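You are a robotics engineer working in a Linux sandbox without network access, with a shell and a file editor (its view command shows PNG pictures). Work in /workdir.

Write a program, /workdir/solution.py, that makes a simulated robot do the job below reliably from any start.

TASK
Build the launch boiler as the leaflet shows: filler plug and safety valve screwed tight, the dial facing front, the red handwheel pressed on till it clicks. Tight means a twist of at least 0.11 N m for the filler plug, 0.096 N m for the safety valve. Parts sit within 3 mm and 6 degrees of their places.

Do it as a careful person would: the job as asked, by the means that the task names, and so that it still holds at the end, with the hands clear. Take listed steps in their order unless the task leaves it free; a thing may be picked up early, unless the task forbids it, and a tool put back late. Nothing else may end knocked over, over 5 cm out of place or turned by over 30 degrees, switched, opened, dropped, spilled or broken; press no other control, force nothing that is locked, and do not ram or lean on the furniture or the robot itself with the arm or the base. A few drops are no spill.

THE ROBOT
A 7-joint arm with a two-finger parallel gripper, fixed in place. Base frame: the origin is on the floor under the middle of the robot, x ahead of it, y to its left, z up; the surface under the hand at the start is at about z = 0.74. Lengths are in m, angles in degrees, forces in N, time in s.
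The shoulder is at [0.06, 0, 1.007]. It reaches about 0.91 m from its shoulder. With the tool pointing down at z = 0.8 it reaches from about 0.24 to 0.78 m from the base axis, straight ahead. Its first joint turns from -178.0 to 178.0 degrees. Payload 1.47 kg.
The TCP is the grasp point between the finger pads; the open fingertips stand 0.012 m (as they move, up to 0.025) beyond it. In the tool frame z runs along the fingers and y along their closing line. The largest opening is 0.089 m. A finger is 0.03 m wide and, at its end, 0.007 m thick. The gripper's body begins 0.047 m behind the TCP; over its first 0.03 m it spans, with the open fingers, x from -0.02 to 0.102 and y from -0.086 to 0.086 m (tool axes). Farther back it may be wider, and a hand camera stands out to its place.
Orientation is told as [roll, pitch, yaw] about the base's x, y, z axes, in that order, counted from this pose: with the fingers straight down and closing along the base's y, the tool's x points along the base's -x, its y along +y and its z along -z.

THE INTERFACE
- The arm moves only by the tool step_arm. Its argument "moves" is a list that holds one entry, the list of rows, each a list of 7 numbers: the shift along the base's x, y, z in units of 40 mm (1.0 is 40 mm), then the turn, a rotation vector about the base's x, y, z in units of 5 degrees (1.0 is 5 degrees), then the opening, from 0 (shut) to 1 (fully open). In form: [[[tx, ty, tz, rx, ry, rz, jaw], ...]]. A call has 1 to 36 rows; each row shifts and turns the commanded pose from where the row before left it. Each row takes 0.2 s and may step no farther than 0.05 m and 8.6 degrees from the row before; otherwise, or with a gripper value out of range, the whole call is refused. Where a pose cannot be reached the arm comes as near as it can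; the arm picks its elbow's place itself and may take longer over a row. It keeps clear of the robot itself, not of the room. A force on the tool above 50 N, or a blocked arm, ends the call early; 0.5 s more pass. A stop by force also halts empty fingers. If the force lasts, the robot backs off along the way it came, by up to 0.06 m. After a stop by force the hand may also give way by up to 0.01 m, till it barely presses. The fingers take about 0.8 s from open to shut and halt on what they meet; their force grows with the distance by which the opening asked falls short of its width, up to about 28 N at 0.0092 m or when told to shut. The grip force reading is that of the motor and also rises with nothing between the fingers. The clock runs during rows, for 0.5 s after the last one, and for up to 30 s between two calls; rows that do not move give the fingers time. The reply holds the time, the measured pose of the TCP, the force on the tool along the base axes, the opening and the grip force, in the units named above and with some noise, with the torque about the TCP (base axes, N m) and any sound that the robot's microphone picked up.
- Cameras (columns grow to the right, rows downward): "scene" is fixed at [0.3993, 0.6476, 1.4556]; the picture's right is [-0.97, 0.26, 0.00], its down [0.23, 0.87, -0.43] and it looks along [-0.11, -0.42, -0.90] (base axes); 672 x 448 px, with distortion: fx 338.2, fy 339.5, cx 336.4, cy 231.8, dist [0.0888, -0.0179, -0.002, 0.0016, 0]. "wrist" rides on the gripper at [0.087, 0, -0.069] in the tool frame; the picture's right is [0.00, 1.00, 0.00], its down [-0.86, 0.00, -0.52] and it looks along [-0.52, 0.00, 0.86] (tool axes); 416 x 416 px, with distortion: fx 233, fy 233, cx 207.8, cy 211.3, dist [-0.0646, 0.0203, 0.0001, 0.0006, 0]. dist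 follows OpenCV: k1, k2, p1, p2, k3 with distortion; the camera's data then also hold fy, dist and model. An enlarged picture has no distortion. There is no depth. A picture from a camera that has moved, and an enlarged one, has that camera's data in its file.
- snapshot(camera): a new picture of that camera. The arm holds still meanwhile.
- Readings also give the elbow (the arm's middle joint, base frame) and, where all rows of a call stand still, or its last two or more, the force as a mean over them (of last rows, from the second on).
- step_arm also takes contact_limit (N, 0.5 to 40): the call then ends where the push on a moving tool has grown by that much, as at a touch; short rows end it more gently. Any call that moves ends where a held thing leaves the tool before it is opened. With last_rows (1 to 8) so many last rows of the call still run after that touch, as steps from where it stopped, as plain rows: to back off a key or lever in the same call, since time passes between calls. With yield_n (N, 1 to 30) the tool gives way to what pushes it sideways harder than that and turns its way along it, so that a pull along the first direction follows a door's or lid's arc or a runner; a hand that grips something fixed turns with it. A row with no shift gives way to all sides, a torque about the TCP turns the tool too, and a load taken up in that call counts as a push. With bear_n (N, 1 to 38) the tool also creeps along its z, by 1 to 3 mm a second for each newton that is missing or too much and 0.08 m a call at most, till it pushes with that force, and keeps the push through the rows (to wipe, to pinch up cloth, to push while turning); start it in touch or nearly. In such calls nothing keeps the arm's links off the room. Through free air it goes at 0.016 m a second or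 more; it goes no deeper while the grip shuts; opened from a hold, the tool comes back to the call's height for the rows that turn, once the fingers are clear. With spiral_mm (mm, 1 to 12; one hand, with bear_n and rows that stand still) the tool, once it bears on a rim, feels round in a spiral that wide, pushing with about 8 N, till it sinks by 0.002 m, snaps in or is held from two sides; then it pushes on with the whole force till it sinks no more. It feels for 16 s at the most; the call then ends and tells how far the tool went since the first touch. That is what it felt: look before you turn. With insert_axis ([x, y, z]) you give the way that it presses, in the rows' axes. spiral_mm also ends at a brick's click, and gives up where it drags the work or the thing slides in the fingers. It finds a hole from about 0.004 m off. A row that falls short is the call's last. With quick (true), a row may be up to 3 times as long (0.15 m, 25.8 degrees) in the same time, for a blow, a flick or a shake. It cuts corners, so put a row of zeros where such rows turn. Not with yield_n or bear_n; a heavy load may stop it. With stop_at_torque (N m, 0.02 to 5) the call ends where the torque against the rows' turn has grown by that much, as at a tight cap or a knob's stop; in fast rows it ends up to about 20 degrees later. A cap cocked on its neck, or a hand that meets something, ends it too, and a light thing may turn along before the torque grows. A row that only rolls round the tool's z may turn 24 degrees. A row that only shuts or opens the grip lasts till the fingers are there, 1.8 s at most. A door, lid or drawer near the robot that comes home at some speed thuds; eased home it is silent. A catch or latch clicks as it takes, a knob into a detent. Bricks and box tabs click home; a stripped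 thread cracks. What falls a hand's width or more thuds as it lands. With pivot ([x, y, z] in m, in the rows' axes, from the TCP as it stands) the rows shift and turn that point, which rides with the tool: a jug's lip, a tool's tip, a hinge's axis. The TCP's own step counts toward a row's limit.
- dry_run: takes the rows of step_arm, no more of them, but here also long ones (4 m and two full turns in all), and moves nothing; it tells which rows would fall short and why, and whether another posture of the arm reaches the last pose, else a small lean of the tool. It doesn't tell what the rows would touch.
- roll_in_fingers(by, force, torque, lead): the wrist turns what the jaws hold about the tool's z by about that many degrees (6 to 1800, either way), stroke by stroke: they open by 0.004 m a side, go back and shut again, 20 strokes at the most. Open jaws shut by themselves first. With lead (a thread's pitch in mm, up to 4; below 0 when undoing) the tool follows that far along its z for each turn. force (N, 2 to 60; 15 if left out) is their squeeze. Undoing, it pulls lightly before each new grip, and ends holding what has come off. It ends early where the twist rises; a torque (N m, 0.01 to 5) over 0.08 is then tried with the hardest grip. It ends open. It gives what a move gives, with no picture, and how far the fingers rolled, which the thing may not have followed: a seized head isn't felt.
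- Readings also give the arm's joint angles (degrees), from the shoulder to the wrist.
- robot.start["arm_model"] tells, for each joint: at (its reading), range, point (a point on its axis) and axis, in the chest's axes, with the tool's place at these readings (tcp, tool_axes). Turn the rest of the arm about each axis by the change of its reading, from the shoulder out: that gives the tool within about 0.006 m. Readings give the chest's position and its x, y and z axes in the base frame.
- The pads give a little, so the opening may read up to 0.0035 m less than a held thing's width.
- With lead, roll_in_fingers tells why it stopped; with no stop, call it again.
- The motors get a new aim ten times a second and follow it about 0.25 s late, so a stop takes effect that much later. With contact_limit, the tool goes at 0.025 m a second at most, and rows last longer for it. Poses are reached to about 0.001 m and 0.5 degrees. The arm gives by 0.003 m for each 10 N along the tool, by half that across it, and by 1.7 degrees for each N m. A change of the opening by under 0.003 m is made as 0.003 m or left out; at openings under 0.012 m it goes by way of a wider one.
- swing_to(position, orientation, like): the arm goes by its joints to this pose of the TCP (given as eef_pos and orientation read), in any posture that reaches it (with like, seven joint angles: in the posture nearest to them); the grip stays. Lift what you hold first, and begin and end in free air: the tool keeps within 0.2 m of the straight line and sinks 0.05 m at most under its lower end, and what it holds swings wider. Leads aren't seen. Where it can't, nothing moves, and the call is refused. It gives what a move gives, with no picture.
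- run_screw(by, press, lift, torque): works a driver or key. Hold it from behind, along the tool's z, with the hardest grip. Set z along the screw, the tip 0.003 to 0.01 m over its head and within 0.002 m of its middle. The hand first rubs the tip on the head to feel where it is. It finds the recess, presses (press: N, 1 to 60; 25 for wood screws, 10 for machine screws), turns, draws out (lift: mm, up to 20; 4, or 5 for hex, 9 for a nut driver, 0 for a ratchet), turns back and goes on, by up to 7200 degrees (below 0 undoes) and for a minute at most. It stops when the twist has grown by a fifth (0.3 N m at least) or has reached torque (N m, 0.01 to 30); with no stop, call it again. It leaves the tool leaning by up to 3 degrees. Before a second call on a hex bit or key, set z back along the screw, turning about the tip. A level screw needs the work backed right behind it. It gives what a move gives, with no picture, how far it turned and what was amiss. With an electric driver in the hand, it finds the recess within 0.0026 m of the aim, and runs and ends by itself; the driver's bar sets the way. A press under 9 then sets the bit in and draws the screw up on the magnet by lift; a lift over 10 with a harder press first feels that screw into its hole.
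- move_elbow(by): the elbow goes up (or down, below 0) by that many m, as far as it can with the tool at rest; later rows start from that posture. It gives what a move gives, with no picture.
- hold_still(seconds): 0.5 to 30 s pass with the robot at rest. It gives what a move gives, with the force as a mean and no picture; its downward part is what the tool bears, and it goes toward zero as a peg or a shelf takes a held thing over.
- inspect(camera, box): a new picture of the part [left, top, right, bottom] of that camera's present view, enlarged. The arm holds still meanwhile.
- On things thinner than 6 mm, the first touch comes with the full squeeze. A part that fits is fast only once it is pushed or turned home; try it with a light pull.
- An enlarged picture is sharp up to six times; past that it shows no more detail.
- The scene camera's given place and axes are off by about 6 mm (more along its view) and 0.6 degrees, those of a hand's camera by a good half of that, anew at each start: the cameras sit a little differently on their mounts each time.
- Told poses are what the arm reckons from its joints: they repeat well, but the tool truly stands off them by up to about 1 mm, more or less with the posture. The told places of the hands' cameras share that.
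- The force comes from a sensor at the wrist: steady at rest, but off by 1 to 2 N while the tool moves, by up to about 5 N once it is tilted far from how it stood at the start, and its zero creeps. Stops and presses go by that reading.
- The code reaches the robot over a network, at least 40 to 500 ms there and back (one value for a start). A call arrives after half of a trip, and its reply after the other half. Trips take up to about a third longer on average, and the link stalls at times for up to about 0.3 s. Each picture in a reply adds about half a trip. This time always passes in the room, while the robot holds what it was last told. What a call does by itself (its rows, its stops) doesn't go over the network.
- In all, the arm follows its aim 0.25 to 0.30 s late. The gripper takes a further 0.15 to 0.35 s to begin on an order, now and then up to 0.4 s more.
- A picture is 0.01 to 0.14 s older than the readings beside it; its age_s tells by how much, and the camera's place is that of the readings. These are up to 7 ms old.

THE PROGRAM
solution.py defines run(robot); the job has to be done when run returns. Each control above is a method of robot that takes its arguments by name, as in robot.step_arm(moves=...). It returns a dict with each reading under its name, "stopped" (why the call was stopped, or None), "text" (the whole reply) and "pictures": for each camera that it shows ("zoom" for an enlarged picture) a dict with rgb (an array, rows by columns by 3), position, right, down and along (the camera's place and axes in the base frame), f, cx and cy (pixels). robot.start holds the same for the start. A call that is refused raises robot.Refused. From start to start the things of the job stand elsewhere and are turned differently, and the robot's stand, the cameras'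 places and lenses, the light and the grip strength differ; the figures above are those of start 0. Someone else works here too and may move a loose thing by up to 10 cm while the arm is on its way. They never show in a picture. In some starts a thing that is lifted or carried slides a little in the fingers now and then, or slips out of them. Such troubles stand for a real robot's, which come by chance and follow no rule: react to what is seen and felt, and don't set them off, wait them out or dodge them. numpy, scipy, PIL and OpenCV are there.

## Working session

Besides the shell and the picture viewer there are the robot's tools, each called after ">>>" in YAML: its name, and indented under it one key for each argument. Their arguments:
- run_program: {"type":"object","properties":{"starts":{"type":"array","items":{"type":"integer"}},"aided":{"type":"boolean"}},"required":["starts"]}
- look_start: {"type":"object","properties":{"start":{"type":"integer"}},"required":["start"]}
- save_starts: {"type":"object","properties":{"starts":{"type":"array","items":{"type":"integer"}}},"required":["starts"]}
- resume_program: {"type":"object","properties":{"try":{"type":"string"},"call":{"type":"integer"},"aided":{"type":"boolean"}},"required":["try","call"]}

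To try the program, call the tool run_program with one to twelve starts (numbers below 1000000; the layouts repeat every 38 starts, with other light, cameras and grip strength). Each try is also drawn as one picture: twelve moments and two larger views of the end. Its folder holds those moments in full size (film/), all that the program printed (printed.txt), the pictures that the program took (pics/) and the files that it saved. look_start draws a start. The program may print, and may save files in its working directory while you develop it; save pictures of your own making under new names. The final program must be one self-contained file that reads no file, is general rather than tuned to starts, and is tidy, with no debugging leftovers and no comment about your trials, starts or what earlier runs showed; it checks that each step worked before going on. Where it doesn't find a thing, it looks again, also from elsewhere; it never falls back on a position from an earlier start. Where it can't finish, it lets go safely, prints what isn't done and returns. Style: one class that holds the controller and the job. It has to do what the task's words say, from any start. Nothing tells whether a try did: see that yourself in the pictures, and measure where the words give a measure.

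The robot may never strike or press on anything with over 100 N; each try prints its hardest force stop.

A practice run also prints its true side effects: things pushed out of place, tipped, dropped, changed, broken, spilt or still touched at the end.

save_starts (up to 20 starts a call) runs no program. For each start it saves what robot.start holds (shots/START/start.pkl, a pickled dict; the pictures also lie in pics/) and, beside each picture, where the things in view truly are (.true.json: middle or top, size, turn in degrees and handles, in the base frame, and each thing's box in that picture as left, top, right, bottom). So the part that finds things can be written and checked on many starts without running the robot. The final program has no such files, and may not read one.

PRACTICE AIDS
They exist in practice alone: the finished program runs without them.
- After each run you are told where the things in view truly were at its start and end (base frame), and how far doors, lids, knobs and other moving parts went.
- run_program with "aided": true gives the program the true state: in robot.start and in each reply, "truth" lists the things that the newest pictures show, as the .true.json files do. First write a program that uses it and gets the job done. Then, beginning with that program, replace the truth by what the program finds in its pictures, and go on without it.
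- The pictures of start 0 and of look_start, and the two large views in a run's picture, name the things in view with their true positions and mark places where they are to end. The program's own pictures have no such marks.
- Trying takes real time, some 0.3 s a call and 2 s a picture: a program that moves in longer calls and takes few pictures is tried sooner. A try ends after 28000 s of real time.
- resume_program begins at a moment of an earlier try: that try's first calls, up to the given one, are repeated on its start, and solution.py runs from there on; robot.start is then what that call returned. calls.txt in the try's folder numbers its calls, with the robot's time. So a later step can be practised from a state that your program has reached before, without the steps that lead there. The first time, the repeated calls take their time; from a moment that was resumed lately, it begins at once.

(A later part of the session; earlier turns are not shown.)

```bash
cd /workdir && ls && wc -l src/*.py dev/*.py && cat src/10_geometry.py src/20_kit.py src/25_robot.py
```

```text
col.pkl
det_0.pkl
det_10.pkl
det_17.pkl
det_2.pkl
det_20.pkl
det_27.pkl
det_3.pkl
det_32.pkl
det_35.pkl
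det_4.pkl
det_5.pkl
det_7.pkl
dev
dv.py
lab.pkl
lens007.pkl
lens009.pkl
lg.sh
m1.py
m10.py
m11.py
m2.py
m3.py
m4.py
m5.py
m6.py
m7.py
m8.py
m9.py
mk.sh
mont.py
obs.pkl
pics
runs
shots
solution.py
src
st.py
start0
t1.py
t10.py
t11.py
t12.py
t13.py
t14.py
t15.py
t2.py
t3.py
t4.py
t5.py
t6.py
t7.py
t8.py
t9.py
tab.py
tab2.py
v
   199 src/10_geometry.py
   182 src/20_kit.py
   161 src/25_robot.py
   191 src/30_vision.py
    73 src/35_finding.py
   234 src/37_search.py
   850 src/50_control.py
    93 dev/base.py
    21 dev/e1.py
    41 dev/e2.py
    29 dev/e3.py
    26 dev/e4.py
    34 dev/keep.py
    24 dev/resume.py
    24 dev/run_all.py
    17 dev/run_close.py
     9 dev/run_survey.py
    35 dev/x1.py
    14 dev/x2.py
  2257 total
"""Builds the launch boiler of the leaflet.

Every part has a small solid model. Poses are found by fitting the models' edges to pictures
of the hand camera, grips are chosen by testing the hand against the models, and each part is
looked at before it is taken, while it is held and after it is set in.
Lengths are in mm and angles in degrees; poses are 4 x 4 matrices.
"""
from functools import lru_cache
from types import SimpleNamespace

import cv2
import numpy as np
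from scipy.spatial import cKDTree
from scipy.spatial.transform import Rotation
from scipy.special import expit

X, Y, Z = np.eye(3)
CORNERS = np.array(list(np.ndindex(2, 2, 2)), bool)


# ------------------------------------------------------------------ poses

def unit(v):
    v = np.asarray(v, float)
    return v / np.maximum(np.linalg.norm(v, axis=-1, keepdims=True), 1e-12)


def pose(position=(0, 0, 0), rotation=None):
    T = np.eye(4)
    T[:3, 3] = position
    if rotation is not None:
        T[:3, :3] = rotation
    return T


def shift(x=0.0, y=0.0, z=0.0):
    return pose((x, y, z))


def turn(axis, degrees):
    return pose(rotation=cv2.Rodrigues(unit(axis) * np.radians(degrees))[0])


def inverse(T):
    return pose(-T[:3, :3].T @ T[:3, 3], T[:3, :3].T)


def moved(T, points):
    return np.asarray(points) @ T[:3, :3].T + T[:3, 3]


def rotation_vector(R):
    return Rotation.from_matrix(R[:3, :3]).as_rotvec(degrees=True)


def angle_between(a, b):
    return float(np.degrees(np.arccos(np.clip(unit(a) @ unit(b), -1, 1))))


def heading(v):
    return float(np.degrees(np.arctan2(v[1], v[0])))


def swing(a, b):
    """The shortest turn that takes direction a to direction b."""
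    axis = np.cross(a, b)
    if np.linalg.norm(axis) < 1e-9:
        axis = np.cross(a, X if abs(unit(a)[0]) < 0.9 else Y)
    return turn(axis, angle_between(a, b))


def nudged(T, step):
    """T after a small shift (mm) and turn (radians) along its own axes."""
    return T @ pose(step[:3], cv2.Rodrigues(np.array(step[3:6], float))[0])


def departure(start, T):
    """The step that nudges the start to T."""
    away = inverse(start) @ T
    return np.r_[away[:3, 3], np.radians(rotation_vector(away))]


# ------------------------------------------------------------------ solids

def lathe(profile, paint, frame=np.eye(4), smooth=()):
    """A solid of revolution; the profile's (radius, height) points run from the bottom outward and up."""
    profile = np.array(profile, float)
    around = np.linspace(0, 2 * np.pi, 17)
    rings = np.stack([np.outer(profile[:, 0], np.cos(around)), np.outer(profile[:, 0], np.sin(around)),
                      np.outer(profile[:, 1], np.ones(17))], -1)
    faces = np.stack([rings[:-1, :-1], rings[:-1, 1:], rings[1:, 1:], rings[1:, :-1]], 2).reshape(-1, 4, 3)
    points, tangents = [np.zeros((0, 3))], [np.zeros((0, 3))]
    for index, (radius, height) in enumerate(profile):
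        if radius > 0 and index not in smooth:
            a = np.linspace(0, 2 * np.pi, max(12, int(radius * 3.5)), endpoint=False)
            points.append(np.c_[radius * np.cos(a), radius * np.sin(a), 0 * a + height])
            tangents.append(np.c_[-np.sin(a), np.cos(a), 0 * a])
    flanks = [np.zeros((0, 4))]
    for a, b in zip(profile[:-1], profile[1:]):
        if b[1] > a[1]:
            count = max(1, round(np.linalg.norm(b - a) / 1.8))
            share = (np.arange(count)[:, None] + 0.5) / count
            flanks.append(np.c_[a + share * (b - a), np.tile(unit(b - a), (count, 1))])
    return SimpleNamespace(faces=moved(frame, faces), points=moved(frame, np.vstack(points)), paint=paint,
                           tangents=np.vstack(tangents) @ frame[:3, :3].T, flanks=np.vstack(flanks), frame=frame)


def prism(outline, low, high, paint, frame=np.eye(4), smooth=(), fan=None, spacing=1.8):
    """An anticlockwise outline drawn out along z; all of the outline is in sight of the point `fan`."""
    outline = np.array(outline, float)
    fan = outline.mean(0) if fan is None else fan
    faces, lines = [], []
    for index, (a, b) in enumerate(zip(outline, np.roll(outline, -1, 0))):
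        a0, b0, a1, b1 = [*a, low], [*b, low], [*a, high], [*b, high]
        faces.append([a0, b0, b1, a1])
        lines += [(a0, b0), (a1, b1)] + ([] if index in smooth else [(a0, a1)])
        if len(outline) > 4:
            faces += [[a1, b1, [*fan, high], [*fan, high]], [b0, a0, [*fan, low], [*fan, low]]]
    if len(outline) == 4:
        faces += [[[*p, high] for p in outline], [[*p, low] for p in outline[::-1]]]
    points, tangents = [], []
    for a, b in np.array(lines, float):
        count = max(1, round(np.linalg.norm(b - a) / spacing))
        points.append(a + (np.arange(count)[:, None] + 0.5) / count * (b - a))
        tangents.append(np.tile(unit(b - a), (count, 1)))
    return SimpleNamespace(faces=moved(frame, np.array(faces, float)), points=moved(frame, np.vstack(points)),
                           tangents=np.vstack(tangents) @ frame[:3, :3].T, flanks=(), paint=paint)


def block(xs, ys, zs, paint, spacing=1.8):
    (x0, x1), (y0, y1), (z0, z1) = sorted(xs), sorted(ys), sorted(zs)
    return prism([(x0, y0), (x1, y0), (x1, y1), (x0, y1)], z0, z1, paint, spacing=spacing)


def rod(a, b, radius, paint):
    a, b = np.array(a, float), np.array(b, float)
    length = np.linalg.norm(b - a)
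    return lathe([(radius, 0), (radius, length)], paint, pose(a) @ swing(Z, b - a), smooth=(0, 1))


def hexagon(flats, low, high, paint, frame=np.eye(4)):
    a = np.radians(np.arange(0, 360, 60))
    return prism(np.c_[np.cos(a), np.sin(a)] * flats / 3 ** 0.5, low, high, paint, frame)


def model(*solids, grain=2.5):
    """Solids joined to a thing: faces, sharp edges, round flanks and points spread over its skin."""
    faces = np.vstack([s.faces for s in solids])
    normals = unit(np.cross(faces[:, 2] - faces[:, 0], faces[:, 3] - faces[:, 1]))
    paints = np.concatenate([[s.paint] * len(s.faces) for s in solids])
    skin, owner = [], []
    for index, (a, b, c, d) in enumerate(faces):
        spans = np.linalg.norm([b - a + c - d, d - a + c - b], axis=1) / 2
        u, v = (((np.arange(n) + 0.5) / n) for n in np.maximum(1, np.round(spans / grain)).astype(int))
        u, v = u[:, None, None], v[None, :, None]
        skin.append(((a + u * (b - a)) * (1 - v) + (d + u * (c - d)) * v).reshape(-1, 3))
        owner += [index] * len(skin[-1])
    skin, points = np.vstack(skin), np.vstack([s.points for s in solids])
    low, high = faces.reshape(-1, 3).min(0), faces.reshape(-1, 3).max(0)
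    return SimpleNamespace(faces=faces, normals=normals, paints=paints, points=points, rounds=[s for s in solids if len(s.flanks)],
                           tangents=np.vstack([s.tangents for s in solids]), skin=skin, skin_normals=normals[owner],
                           skin_paints=paints[owner], cloud=np.vstack([skin, points]), low=low, high=high,
                           middle=(low + high) / 2, reach=float(np.linalg.norm(faces - (low + high) / 2, axis=2).max()))


def hidden(shape, eye, points, slack=0.8):
    """Which of the points the shape hides from the eye; both are in the shape's frame."""
    depth = np.einsum('ij,ij->i', shape.normals, shape.faces[:, 0] - eye)
    front = depth < 0
    corners = shape.faces[front] - eye
    walls = np.cross(np.roll(corners, -1, 1), corners).astype(np.float32)
    length = np.linalg.norm(points - eye, axis=1)
    rays = ((points - eye) / length[:, None]).astype(np.float32).T
    hit = (shape.normals[front] / depth[front, None]).astype(np.float32) @ rays > 1 / (length - slack).astype(np.float32)
    for k in range(4):
        hit &= walls[:, k] @ rays >= 0
    return hit.any(0)


def visible_edges(shape, eye, most=600):
    """Points and tangents of the shape's edges and outlines that are in sight of the eye."""
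    points, tangents = [shape.points], [shape.tangents]
    for solid in shape.rounds:
        e = moved(inverse(solid.frame), eye)
        r, z, dr, dz = solid.flanks.T
        cosine = (r - dr / dz * (z - e[2])) / max(np.hypot(e[0], e[1]), 1e-6)
        seen = abs(cosine) < 1
        for side in (1, -1):
            a = np.arctan2(e[1], e[0]) + side * np.arccos(cosine[seen])
            points.append(moved(solid.frame, np.c_[r[seen] * np.cos(a), r[seen] * np.sin(a), z[seen]]))
            tangents.append(np.c_[dr[seen] * np.cos(a), dr[seen] * np.sin(a), dz[seen]] @ solid.frame[:3, :3].T)
    points, tangents = np.vstack(points), np.vstack(tangents)
    if len(points) > 2 * most:
        some = np.linspace(0, len(points) - 1, 2 * most).astype(int)
        points, tangents = points[some], tangents[some]
    seen = ~hidden(shape, eye, points)
    return points[seen], tangents[seen]


# ------------------------------------------------------------------ the kit

def wall(a, b, side, height):
    """A socket's wall from a to b, 3 mm thick to the given side, with a lead-in on its inner face."""
    a, b = (np.array([*p, 0.0]) for p in ((a, b) if side > 0 else (b, a)))
    along = unit(b - a)
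    return prism([(0, 0), (3, 0), (3, height), (1.3, height), (0, height - 1.8)], 0, np.linalg.norm(b - a), 'brass',
                 pose(a, np.c_[np.cross(Z, along), Z, along]), spacing=2.5)


def bedplate_model():
    solids = [SLAB, lathe([(21.9, 0), (21.9, 6.6), (19.7, 6.6), (18.4, 4.6), (18.4, 0)], 'brass', shift(156.6))]
    for s in (1, -1):
        solids.append(wall((s * 42.6, -18.5), (s * 42.6, 18.5), -s, 6))
        for u in (1, -1):
            solids += [wall((s * 62.3 + u * 6.4, -39.5), (s * 62.3 + u * 6.4, 39.5), -u, 10),
                       wall((s * 62.3 - 6.4, u * 36.5), (s * 62.3 + 6.4, u * 36.5), u, 10),
                       wall((s * 32.5, u * 15.5), (s * 42.6, u * 15.5), u * s, 6)]
            solids += [wall((s * 34.6, u * 31.2 + w * 2.3), (s * 50.7, u * 31.2 + w * 2.3), w * s, 8.8) for w in (1, -1)]
    return model(*solids, grain=4)


def barrel_model():
    lengthwise = turn(Y, 90)
    solids = [lathe([(0, -96), (23, -95), (27, -92), (27, 73)], 'copper', lengthwise, smooth=(1, 3)),
              lathe([(27, 73), (27, 106), (22.5, 109.4), (0, 109.4)], 'black', lengthwise, smooth=(0,)),
              block((-89.8, -75.2), (-7.3, 7.3), (22, 36.1), 'brass'),
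              lathe([(10, 24), (10, 36), (6, 36), (6, 27)], 'brass', shift(-42.7), smooth=(0,)),
              lathe([(8.4, 24), (8.4, 36), (4.4, 36), (4.4, 27)], 'brass', shift(3.5), smooth=(0,)),
              lathe([(16, 20), (16, 30), (9, 30), (9, 40.6), (7.5, 42.3), (0, 42.3)], 'brass', shift(46.5), smooth=(0,)),
              lathe([(15, 20), (15, 30), (0, 30)], 'black', shift(89.6), smooth=(0,)),
              lathe([(9, 30), (9, 42.7), (7.5, 44.4), (0, 44.4)], 'steel', shift(89.6)),
              lathe([(0, 0.3), (6.8, 0.3), (6.8, 17.3), (4.7, 17.3), (3.5, 15.8), (3.5, 9)], 'brass', shift(116.7))]
    for s in (1, -1):
        solids.append(lathe([(27, -2.5), (29.5, -1.4), (29.5, 1.4), (27, 2.5)], 'brass', shift(s * 72.6) @ lengthwise))
        solids += [block((s * 56, s * 68), (u * 25, u * 35), (-5.4, -0.6), 'brass') for u in (1, -1)]
    return model(*solids, grain=4)


def burner_model():
    collars = [lathe([(8, 16.5), (8, 24), (7.3, 24), (6.3, 23), (6.3, 17.5), (0, 17.5)], 'brass', shift(x)) for x in (-24, 24)]
    return model(block((-42, 42), (-15, 15), (0, 16.5), 'brass'), *collars, lathe([(4.7, 16.5), (4.7, 20.5), (0, 20.5)], 'brass'))


def saddle_model():
    hollow = [(27 * np.sin(a), 63.2 - 27 * np.cos(a)) for a in np.linspace(1, -1, 9) * np.arccos(5.2 / 27)]
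    return model(prism([(-36, 0), (36, 0), (36, 58), *hollow, (-36, 58)], -6, 6, 'black', turn(Z, 90) @ turn(X, 90),
                       smooth=range(4, 11), fan=(0, 2)))


def shield_model():
    holes = [lathe([(4, 2), (4, -2)], 'steel', shift(x, 0, 32 if x % 18 else 18) @ turn(X, 90)) for x in range(-36, 37, 9)]
    return model(block((-50, 50), (-2, 2), (0, 50), 'steel'), *holes)


def dial_model():
    case = shift(z=37) @ turn(X, 90)
    return model(lathe([(0, -6.1), (14.1, -6.1), (15, -5.2), (15, 5.2), (14.1, 6.1), (13.1, 6.1)], 'brass', case),
                 lathe([(13.1, 6.1), (0, 6.1)], 'white', case, smooth=(0,)),
                 lathe([(3, 13.5), (3, 23)], 'brass', smooth=(1,)), hexagon(11.6, 9.6, 13.5, 'brass'),
                 block((-4, 4), (-4, 4), (0, 9.6), 'brass'))


def bend_model():
    solids = []
    for s in (1, -1):
        corner = [(s * (10 + 10 * np.cos(a)), 0, 37 + 10 * np.sin(a)) for a in np.radians([0, 30, 60, 90])]
        path = [(s * 20, 0, 18), *corner, (0, 0, 47)]
        solids += [rod(a, b, 3, 'copper') for a, b in zip(path, path[1:])]
        solids += [hexagon(10, 9, 18, 'brass', shift(s * 20)), lathe([(0, 0), (3, 0), (3, 9)], 'copper', shift(s * 20))]
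    return model(*solids)


def rack_model():
    """The holders on the board, in the board's frame: on its top, under the middle of the bedplate's sockets."""
    solids = [lathe([(outer, 0), (outer, 9), (inner, 9), (inner, 2), (0, 2)], 'brown', shift(x, y))
              for x, y, outer, inner in ((236.9, -23.2, 12, 6), (236.9, -91.3, 11, 4.5),
                                         (277.3, -167, 10, 3.5), (317.3, -167, 10, 3.5))]
    for s in (1, -1):
        solids += [block((300.2 + s * 4.3, 300.2 + s * 12.3), (-35.6, -11), (0, 9), 'brown'),
                   block((296, 304.4), (-23.3 + s * 4.3, -23.3 + s * 12.3), (0, 9), 'brown')]
        solids += [block((x + s * 6.4, x + s * 11), (20, 60), (0, 8), 'brown') for x in (-158, -216.5)]
        for u in (1, -1):
            solids += [block((-243.2 + s * 35, -243.2 + s * 55), (y + u * 2.3, y + u * 6.5), (0, 9), 'brown') for y in (-51.5, -103)]
            solids += [block((31 + s * 56, 31 + s * 68), (-146 + u * 28, -146 + u * 36), (0, 28), 'brown'),
                       block((31 + s * 28, 31 + s * 44), (-146 + u * 27.5, -146 + u * 38), (0, 20), 'brown')]
    return model(*solids)


BOARD_THICKNESS = 12
SLAB = block((-102.3, 186.6), (-55, 55), (-12, 0), 'grey', spacing=4)
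# Until the table has been looked over, the arm stays clear of this cover over the parts and the leaflet.
UNSEEN = np.array([(x, y, max(95, 1.75 * (y - 110))) for x in range(-420, 480, 15) for y in range(-250, 270, 8)], float)
SHAPES = {
    'board': model(block((-328.2, 412.5), (-202.8, 107.4), (-BOARD_THICKNESS, 0), 'wood', spacing=4), grain=1000),
    'leaflet': model(block((-210, 210), (0, 2), (0, 297), 'white', spacing=6), grain=8),
    'racks': rack_model(),
    'bedplate': bedplate_model(),
    'barrel': barrel_model(),
    'burner': burner_model(),
    'saddle': saddle_model(),
    'dial': dial_model(),
    'bend': bend_model(),
    'shield': shield_model(),
    'wick': model(lathe([(0, 0), (5, 0), (6, 1), (6, 15), (5, 16), (0, 16)], 'white'), grain=2),
    'plug': model(lathe([(0, 0), (5.5, 0), (5.5, 7), (9, 7), (9, 10), (11, 10), (11, 22), (0, 22)], 'brass')),
    'valve': model(lathe([(0, 0), (4, 0), (4, 7.4)], 'brass'), hexagon(15.2, 7.4, 19.1, 'brass'),
                   lathe([(5.9, 19.1), (5.9, 31.7), (3.7, 33.7), (1.4, 33.7)], 'brass'),
                   lathe([(1.4, 33.7), (1.4, 38.5), (2.5, 38.5), (2.5, 41), (0, 41)], 'steel'), grain=2),
    'dome': model(lathe([(0, 14), (9.3, 14), (9.3, 1.4), (10.5, 0), (15, 0), (15, 19), (14.1, 24), (12.1, 27.8),
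                         (9.3, 30.3), (6, 31.5), (6, 33), (3, 33)], 'brass', smooth=(5, 6, 7, 8)),
                  lathe([(3, 33), (3, 41.1), (2.2, 42), (0, 42)], 'steel')),
    'wheel': model(lathe([(11.3, 0), (14.3, 0), (15.8, 1.5), (15.8, 7.5), (14.3, 9), (11.3, 9), (11.3, 0)], 'red', smooth=(6,)),
                   lathe([(3.1, 0), (6.4, 0), (6.4, 9), (3.1, 9), (3.1, 0)], 'red', smooth=(4,))),
    'separator': model(lathe([(0, 0), (16.9, 0), (18, 1.1), (18, 62), (17, 62), (16, 60.9), (16, 3), (0, 3)], 'brass')),
    'separator top': model(lathe([(0, 0), (14.4, 0), (15.6, 1.2), (15.6, 7), (19, 7), (19, 11.9), (18, 13), (8, 13)], 'black'),
                           lathe([(8, 13), (8, 25.3), (7.4, 26), (4.8, 26), (3.5, 24.5), (3.5, 17), (0, 17)], 'brass', smooth=(0,))),
    'funnel': model(lathe([(9.2, 1.3), (10.5, 0), (14.8, 0), (14.8, 3.3), (11.2, 3.3), (11.2, 80), (10.4, 80), (9.2, 78.7),
                           (9.2, 1.3)], 'black', smooth=(8,))),
    'funnel top': model(lathe([(7.2, 0), (8.2, 0), (8.9, 0.7), (8.9, 7.3), (11.6, 7.3), (11.6, 9.6), (15, 13), (15, 21),
                               (12.9, 21), (7.2, 12), (7.2, 0)], 'copper', smooth=(10,))),
}


def traits(paint, rivals, lands, entry, turns=24, ends=1):
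    """What the job needs to know of a kind of part.

    rivals: how many patches of its paint are tried as its place; lands: the axes and widths across which it is held;
    entry: how deep it goes into its place; turns, ends: in how many turns about z, and with how many ends up, it fits."""
    flips = (np.eye(4), turn(X, 180))[:ends]
    return SimpleNamespace(paint=paint, rivals=rivals, lands=lands, entry=entry, round=turns > 2,
                           turns=[turn(Z, 360 * k / turns) for k in range(turns)], flips=flips)


KINDS = {
    'burner': traits('brass', 6, [(Y, 30), (X, 84)], 6, turns=2),
    'wick': traits('white', 8, [(Y, 12)], 6, ends=2),
    'saddle': traits('black', 5, [(X, 12), (Y, 72)], 10, turns=2),
    'shield': traits('steel', 5, [(Y, 4)], 8.4, turns=2),
    'barrel': traits('copper', 3, [(Y, 54)], 22, turns=1),
    'plug': traits('brass', 16, [(Y, 22)], 3.8),
    'valve': traits('brass', 18, [(Y, 15.2), (Y, 11.8)], 3.8, turns=6),
    'dome': traits('brass', 12, [(Y, 30)], 12.3),
    'dial': traits('brass', 14, [(Y, 12.2), (X, 30)], 9, turns=1),
    'wheel': traits('red', 2, [(Y, 31.6)], 9, ends=2),
    'separator': traits('brass', 7, [(Y, 36)], 6.6),
    'separator top': traits('black', 6, [(Y, 16), (Y, 38)], 7),
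    'bend': traits('copper', 6, [(Y, 6), (X, 46)], 9, turns=2),
    'funnel': traits('black', 6, [(Y, 22.4)], 14.4),
    'funnel top': traits('copper', 5, [(Y, 30)], 7.3),
}
# The leaflet's steps in their order: each part, what it sits on, and where.
STEPS = [
    ('burner', 'bedplate', shift(0, 0, 0.2)),
    ('wick 1', 'burner', shift(-24, 0, 18.2)),
    ('wick 2', 'burner', shift(24, 0, 18.2)),
    ('saddle 1', 'bedplate', shift(62.2, 0, 0.3)),
    ('saddle 2', 'bedplate', shift(-62.2, 0, 0.3)),
    ('shield 1', 'bedplate', shift(0, 31.1, 0.3)),
    ('shield 2', 'bedplate', shift(0, -31.1, 0.3)),
    ('barrel', 'bedplate', shift(0, 0, 63.7)),
    ('plug', 'barrel', shift(-42.7, 0, 29.4)),
    ('valve', 'barrel', shift(3.5, 0, 29.3)),
    ('dome', 'barrel', shift(46.5, 0, 30.2)),
    ('dial', 'barrel', shift(-82.5, 0, 27.3)),
    ('wheel', 'dome', shift(0, 0, 33)),
    ('separator', 'bedplate', shift(156.6, 0, 0.4)),
    ('separator top', 'separator', shift(0, 0, 55.2)),
    ('bend', 'barrel', shift(136.65, 0, 8.3)),
    ('funnel', 'barrel', shift(89.6, 0, 30)),
    ('funnel top', 'funnel', shift(0, 0, 72.8)),
]
HOSTS = {name: host for name, host, _ in STEPS}
SEATS = {name: seat for name, _, seat in STEPS}
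# How far (mm along x, y, z; degrees about them) a built part may be from where it is thought to be.
PLAY = {'bedplate': (1e-3,) * 6, 'barrel': (1.5, 0.2, 0.1, 0.1, 0.02, 0.1), 'burner': (0.5, 0.5, 0.02, 0.02, 0.02, 0.5)}
SNUG = (0.2, 0.2, 0.02, 0.1, 0.1, 0.1)
THREAD = 2.9
TWISTS = {'plug': 0.11, 'valve': 0.096}
RACKED = {'saddle 1': shift(-158, 40), 'saddle 2': shift(-216.5, 40), 'shield 1': shift(-243.2, -51.5),
          'shield 2': shift(-243.2, -103), 'barrel': shift(31, -146, 33.2), 'bend': shift(297.3, -167, 2)}
LOOSE = [name.rstrip(' 12') for name, _, _ in STEPS if name not in RACKED]
# ------------------------------------------------------------------ hand and arm

OPEN = 88.9
TOOL_DOWN = pose(rotation=np.diag([-1.0, 1.0, -1.0]))


def tip_reach(width):
    """How far the fingertips stand beyond the TCP; they swing on links."""
    return np.sqrt(55 ** 2 - (width / 2 - 9) ** 2) - 29.8


def finger_boxes(width):
    """One finger's pad, plate and rib, as (x, y, z) ranges in the tool's frame."""
    y, z = width / 2, tip_reach(width)
    return [((-14.5, 14.5), (y, y + 2), (z - 39.2, z - 2.1)), ((-15.7, 15.7), (y + 2, y + 6.9), (z - 41, z)),
            ((-7.7, 7.7), (y + 6.9, y + 13.8), (z - 38, z - 11))]


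def hand_boxes(width):
    """The half of the hand that lies at positive y, from the finger to the wrist."""
    y, z = width / 2, tip_reach(width)
    return np.array(finger_boxes(width) + [
        ((-16, 16), (y + 1, y + 19), (z - 56, z - 36)), ((-16, 16), (min(y, 12), y + 19), (-60, z - 50)),
        ((-16, 16), (0, y + 42), (-100, z - 54)), ((-24, 24), (0, 55), (-77, -47)), ((-39, 39), (0, 60), (-150, -77)),
        ((-52, 52), (0, 66), (-290, -150)), ((66, 118), (0, 19), (-112, -57)), ((30, 80), (0, 9), (-135, -75))])


@lru_cache(64)
def hand_model(width, boxes=8):
    return model(*[block(x, np.multiply(y, s), z, 'black', spacing=1.8 if boxes <= 3 else 30)
                   for x, y, z in hand_boxes(width)[:boxes] for s in (1, -1)], grain=1000)


def hand_gaps(tool, width, cloud, offsets=np.zeros((1, 3)), boxes=slice(None), most=15.0):
    """The least distance between the points and the hand, for each offset along its x and z; below zero if inside it."""
    p = (cloud - tool[:3, 3]) @ tool[:3, :3]
    p[:, 1] = abs(p[:, 1])
    least, utmost = offsets.min(0) - most, offsets.max(0) + most
    p = p[(p[:, 2] < 25 + utmost[2]) & (p[:, 1] < 90 + most) & (p[:, 0] > least[0] - 52) & (p[:, 0] < utmost[0] + 118)]
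    gaps = np.full(len(offsets), most)
    for low, high in hand_boxes(width)[boxes].transpose(0, 2, 1):
        near = p[((p > low + least) & (p < high + utmost)).all(1)]
        if len(near):
            near, half = np.float32(near - (low + high) / 2), np.float32(high - low) / 2
            x, z = (abs(near[:, k] - np.float32(offsets[:, k, None])) - half[k] for k in (0, 2))
            gaps = np.minimum(gaps, np.maximum(np.maximum(x, z), abs(near[:, 1]) - half[1]).min(1))
    return gaps


@lru_cache(64)
def hand_corners(width):
    corners = np.array([np.meshgrid(*box) for box in hand_boxes(width)]).reshape(-1, 3, 8).transpose(0, 2, 1).reshape(-1, 3)
    return np.vstack([corners, corners * (1, -1, 1)])


def arm_model(start):
    told = start['arm_model']
    chest = pose(np.array(start['chest position']) * 1000, np.array(start['chest axes']).T)
    limits = np.array(told['range'], float) + (4, -4)
    limits[3, 0] = 26
    tool = pose(np.array(told['tcp']) * 1000, Rotation.from_matrix(np.array(told['tool_axes']).T).as_matrix())
    return SimpleNamespace(at=np.array(told['at']), limits=limits, points=moved(chest, np.array(told['point']) * 1000),
                           axes=unit(np.array(told['axis']) @ chest[:3, :3].T), tool=chest @ tool)


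def forward(arm, joints):
    """The tool's pose, and a point and the axis of each joint."""
    R, t = np.eye(3), np.zeros(3)
    points, axes = np.empty((7, 3)), np.empty((7, 3))
    for k, vector in enumerate(arm.axes * np.radians(joints - arm.at)[:, None]):
        points[k], axes[k] = R @ arm.points[k] + t, R @ arm.axes[k]
        R = R @ cv2.Rodrigues(vector)[0]
        t = points[k] - R @ arm.points[k]
    return pose(t, R) @ arm.tool, points, axes


def joints_for(arm, tool, seed=None):
    """Joint angles that reach the pose with the elbow up, or None."""
    if seed is None:
        wrist = tool[:3, 3] - 250 * tool[:3, 2] - arm.points[0]
        joints = np.array([heading(wrist), 10, 0, 110, 0, 60, 0.0])
        rest = forward(arm, joints)[0][:3, :3].T @ tool[:3, :3]
        joints[6] = heading((rest[0, 0] + rest[1, 1], rest[1, 0] - rest[0, 1]))
    else:
        joints = np.array(seed, float)
    ease = np.array([1, 1, 0.4, 1, 1, 1, 1])
    for _ in range(30):
        now, points, axes = forward(arm, joints)
        error = np.r_[tool[:3, 3] - now[:3, 3], 300 * cv2.Rodrigues(tool[:3, :3] @ now[:3, :3].T)[0].ravel()]
        if np.linalg.norm(error) < 0.3:
            if seed is None:
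                joints[6] = (joints[6] + 180) % 360 - 180
            return joints if arm.limits[6, 0] < joints[6] < arm.limits[6, 1] else None
        J = np.vstack([np.cross(axes, now[:3, 3] - points).T, 300 * axes.T]) * ease
        step = ease * (J.T @ np.linalg.solve(J @ J.T + 30 * np.eye(6), error))
        joints += np.degrees(step) * min(1, 0.5 / abs(step).max())
        joints[:6] = np.clip(joints[:6], *arm.limits[:6].T)
    return None


def awkwardness(joints):
    """How near a posture comes to the limits of the wrist and elbow, and to the wrist's dead point."""
    if joints is None:
        return np.inf
    return (max(0, abs(joints[6]) - 130) / 20 + max(0, 45 - joints[3]) / 20 + max(0, joints[3] - 160) / 10
            + max(0, 25 - joints[5]) / 12 + max(0, abs(joints[4]) - 60) / 30)


def lean_cost(tool):
    """What it costs to lean the tool from straight down."""
    lean = np.degrees(np.arccos(np.clip(-tool[2, 2], -1, 1)))
    return (lean / 45) ** 2 if lean < 85 else np.inf


def between(a, b, step=12.0, step_degrees=4.0):
    """Poses on the straight way from a to b, with b but without a."""
    way, vector = b[:3, 3] - a[:3, 3], cv2.Rodrigues(b[:3, :3] @ a[:3, :3].T)[0].ravel()
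    count = max(1, int(np.ceil(max(np.linalg.norm(way) / step, np.degrees(np.linalg.norm(vector)) / step_degrees))))
    return [pose(a[:3, 3] + way * s, cv2.Rodrigues(vector * s)[0] @ a[:3, :3]) for s in np.arange(1, count + 1) / count]


def land_points(shape, axis, width):
    """Points where pads that close along the axis meet the shape at the given width."""
    ends = np.stack([shape.faces, np.roll(shape.faces, 1, 1)], 2).reshape(-1, 2, 3)
    lines = ends[(abs(ends @ axis - width / 2) < 0.03).all(1)]
    points = [np.linspace(a, b, int(2 * np.linalg.norm(b - a)) + 1) for a, b in lines]
    points.append(shape.skin[(abs(shape.skin @ axis - width / 2) < 0.03) & (shape.skin_normals @ axis > 0.999)])
    return np.unique(np.round(2 * np.vstack(points) * (1 - axis)) / 2, axis=0)


@lru_cache(None)
def holds(kind):
    """The ways to hold a part. Each is an attitude of the tool in the part's frame, with the offsets that suit it."""
    shape, found = SHAPES[kind], []
    heft = 1.0 if kind == 'barrel' else 0.25
    for axis, width in KINDS[kind].lands:
        land, tip = land_points(shape, axis, width), tip_reach(width)
        for pitch in np.arange(0 if KINDS[kind].round else -172.5, 181, 7.5):
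            frame = pose(shape.middle * (1 - axis)) @ turn(axis, pitch) @ swing(Y, axis) @ TOOL_DOWN
            p, own = moved(inverse(frame), land), moved(inverse(frame), shape.cloud)
            xs = np.arange(-30, 31, 3.0) if shape.reach > 25 else np.arange(-20, 21, 2.0)
            offsets = np.array([(x, 0, z - tip) for x in xs for z in p[:, 2].min() + np.r_[4:16:1.0, 16:38:3.0]])
            across, behind = abs(p[:, 0] - offsets[:, :1]), tip + offsets[:, 2:] - p[:, 2]
            touch = np.float32((across < 13.5) & (behind > 3) & (behind < 38))
            count = np.maximum(touch.sum(1, keepdims=True), 1)
            centre = touch @ p / count
            span = np.sqrt(12 * np.maximum(touch @ p ** 2 / count - centre ** 2, 1e-6).sum(1))
            wider = own[abs(own[:, 1]) > width / 2 + 0.4]
            good = (span > 2.4) & (hand_gaps(frame, width, shape.cloud, offsets, slice(3, None), 4.0) > 2.5)
            for point in wider:
                under = (abs(point[0] - offsets[:, 0]) < 16) & (abs(tip + offsets[:, 2] - point[2] - 20.5) < 21)
                good &= ~under
            lever = np.linalg.norm(centre, axis=1)
            costs = (3 + heft * lever) / span + abs(centre[:, 0] - offsets[:, 0]) / 60
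            for side in (turn(Z, 0), turn(Z, 180)):
                if good.any():
                    found.append(SimpleNamespace(frame=frame @ side, axis=axis, width=width, pitch=pitch, costs=costs[good],
                                                 offsets=moved(side, offsets[good]), centres=moved(side, centre[good])))
    return found
```

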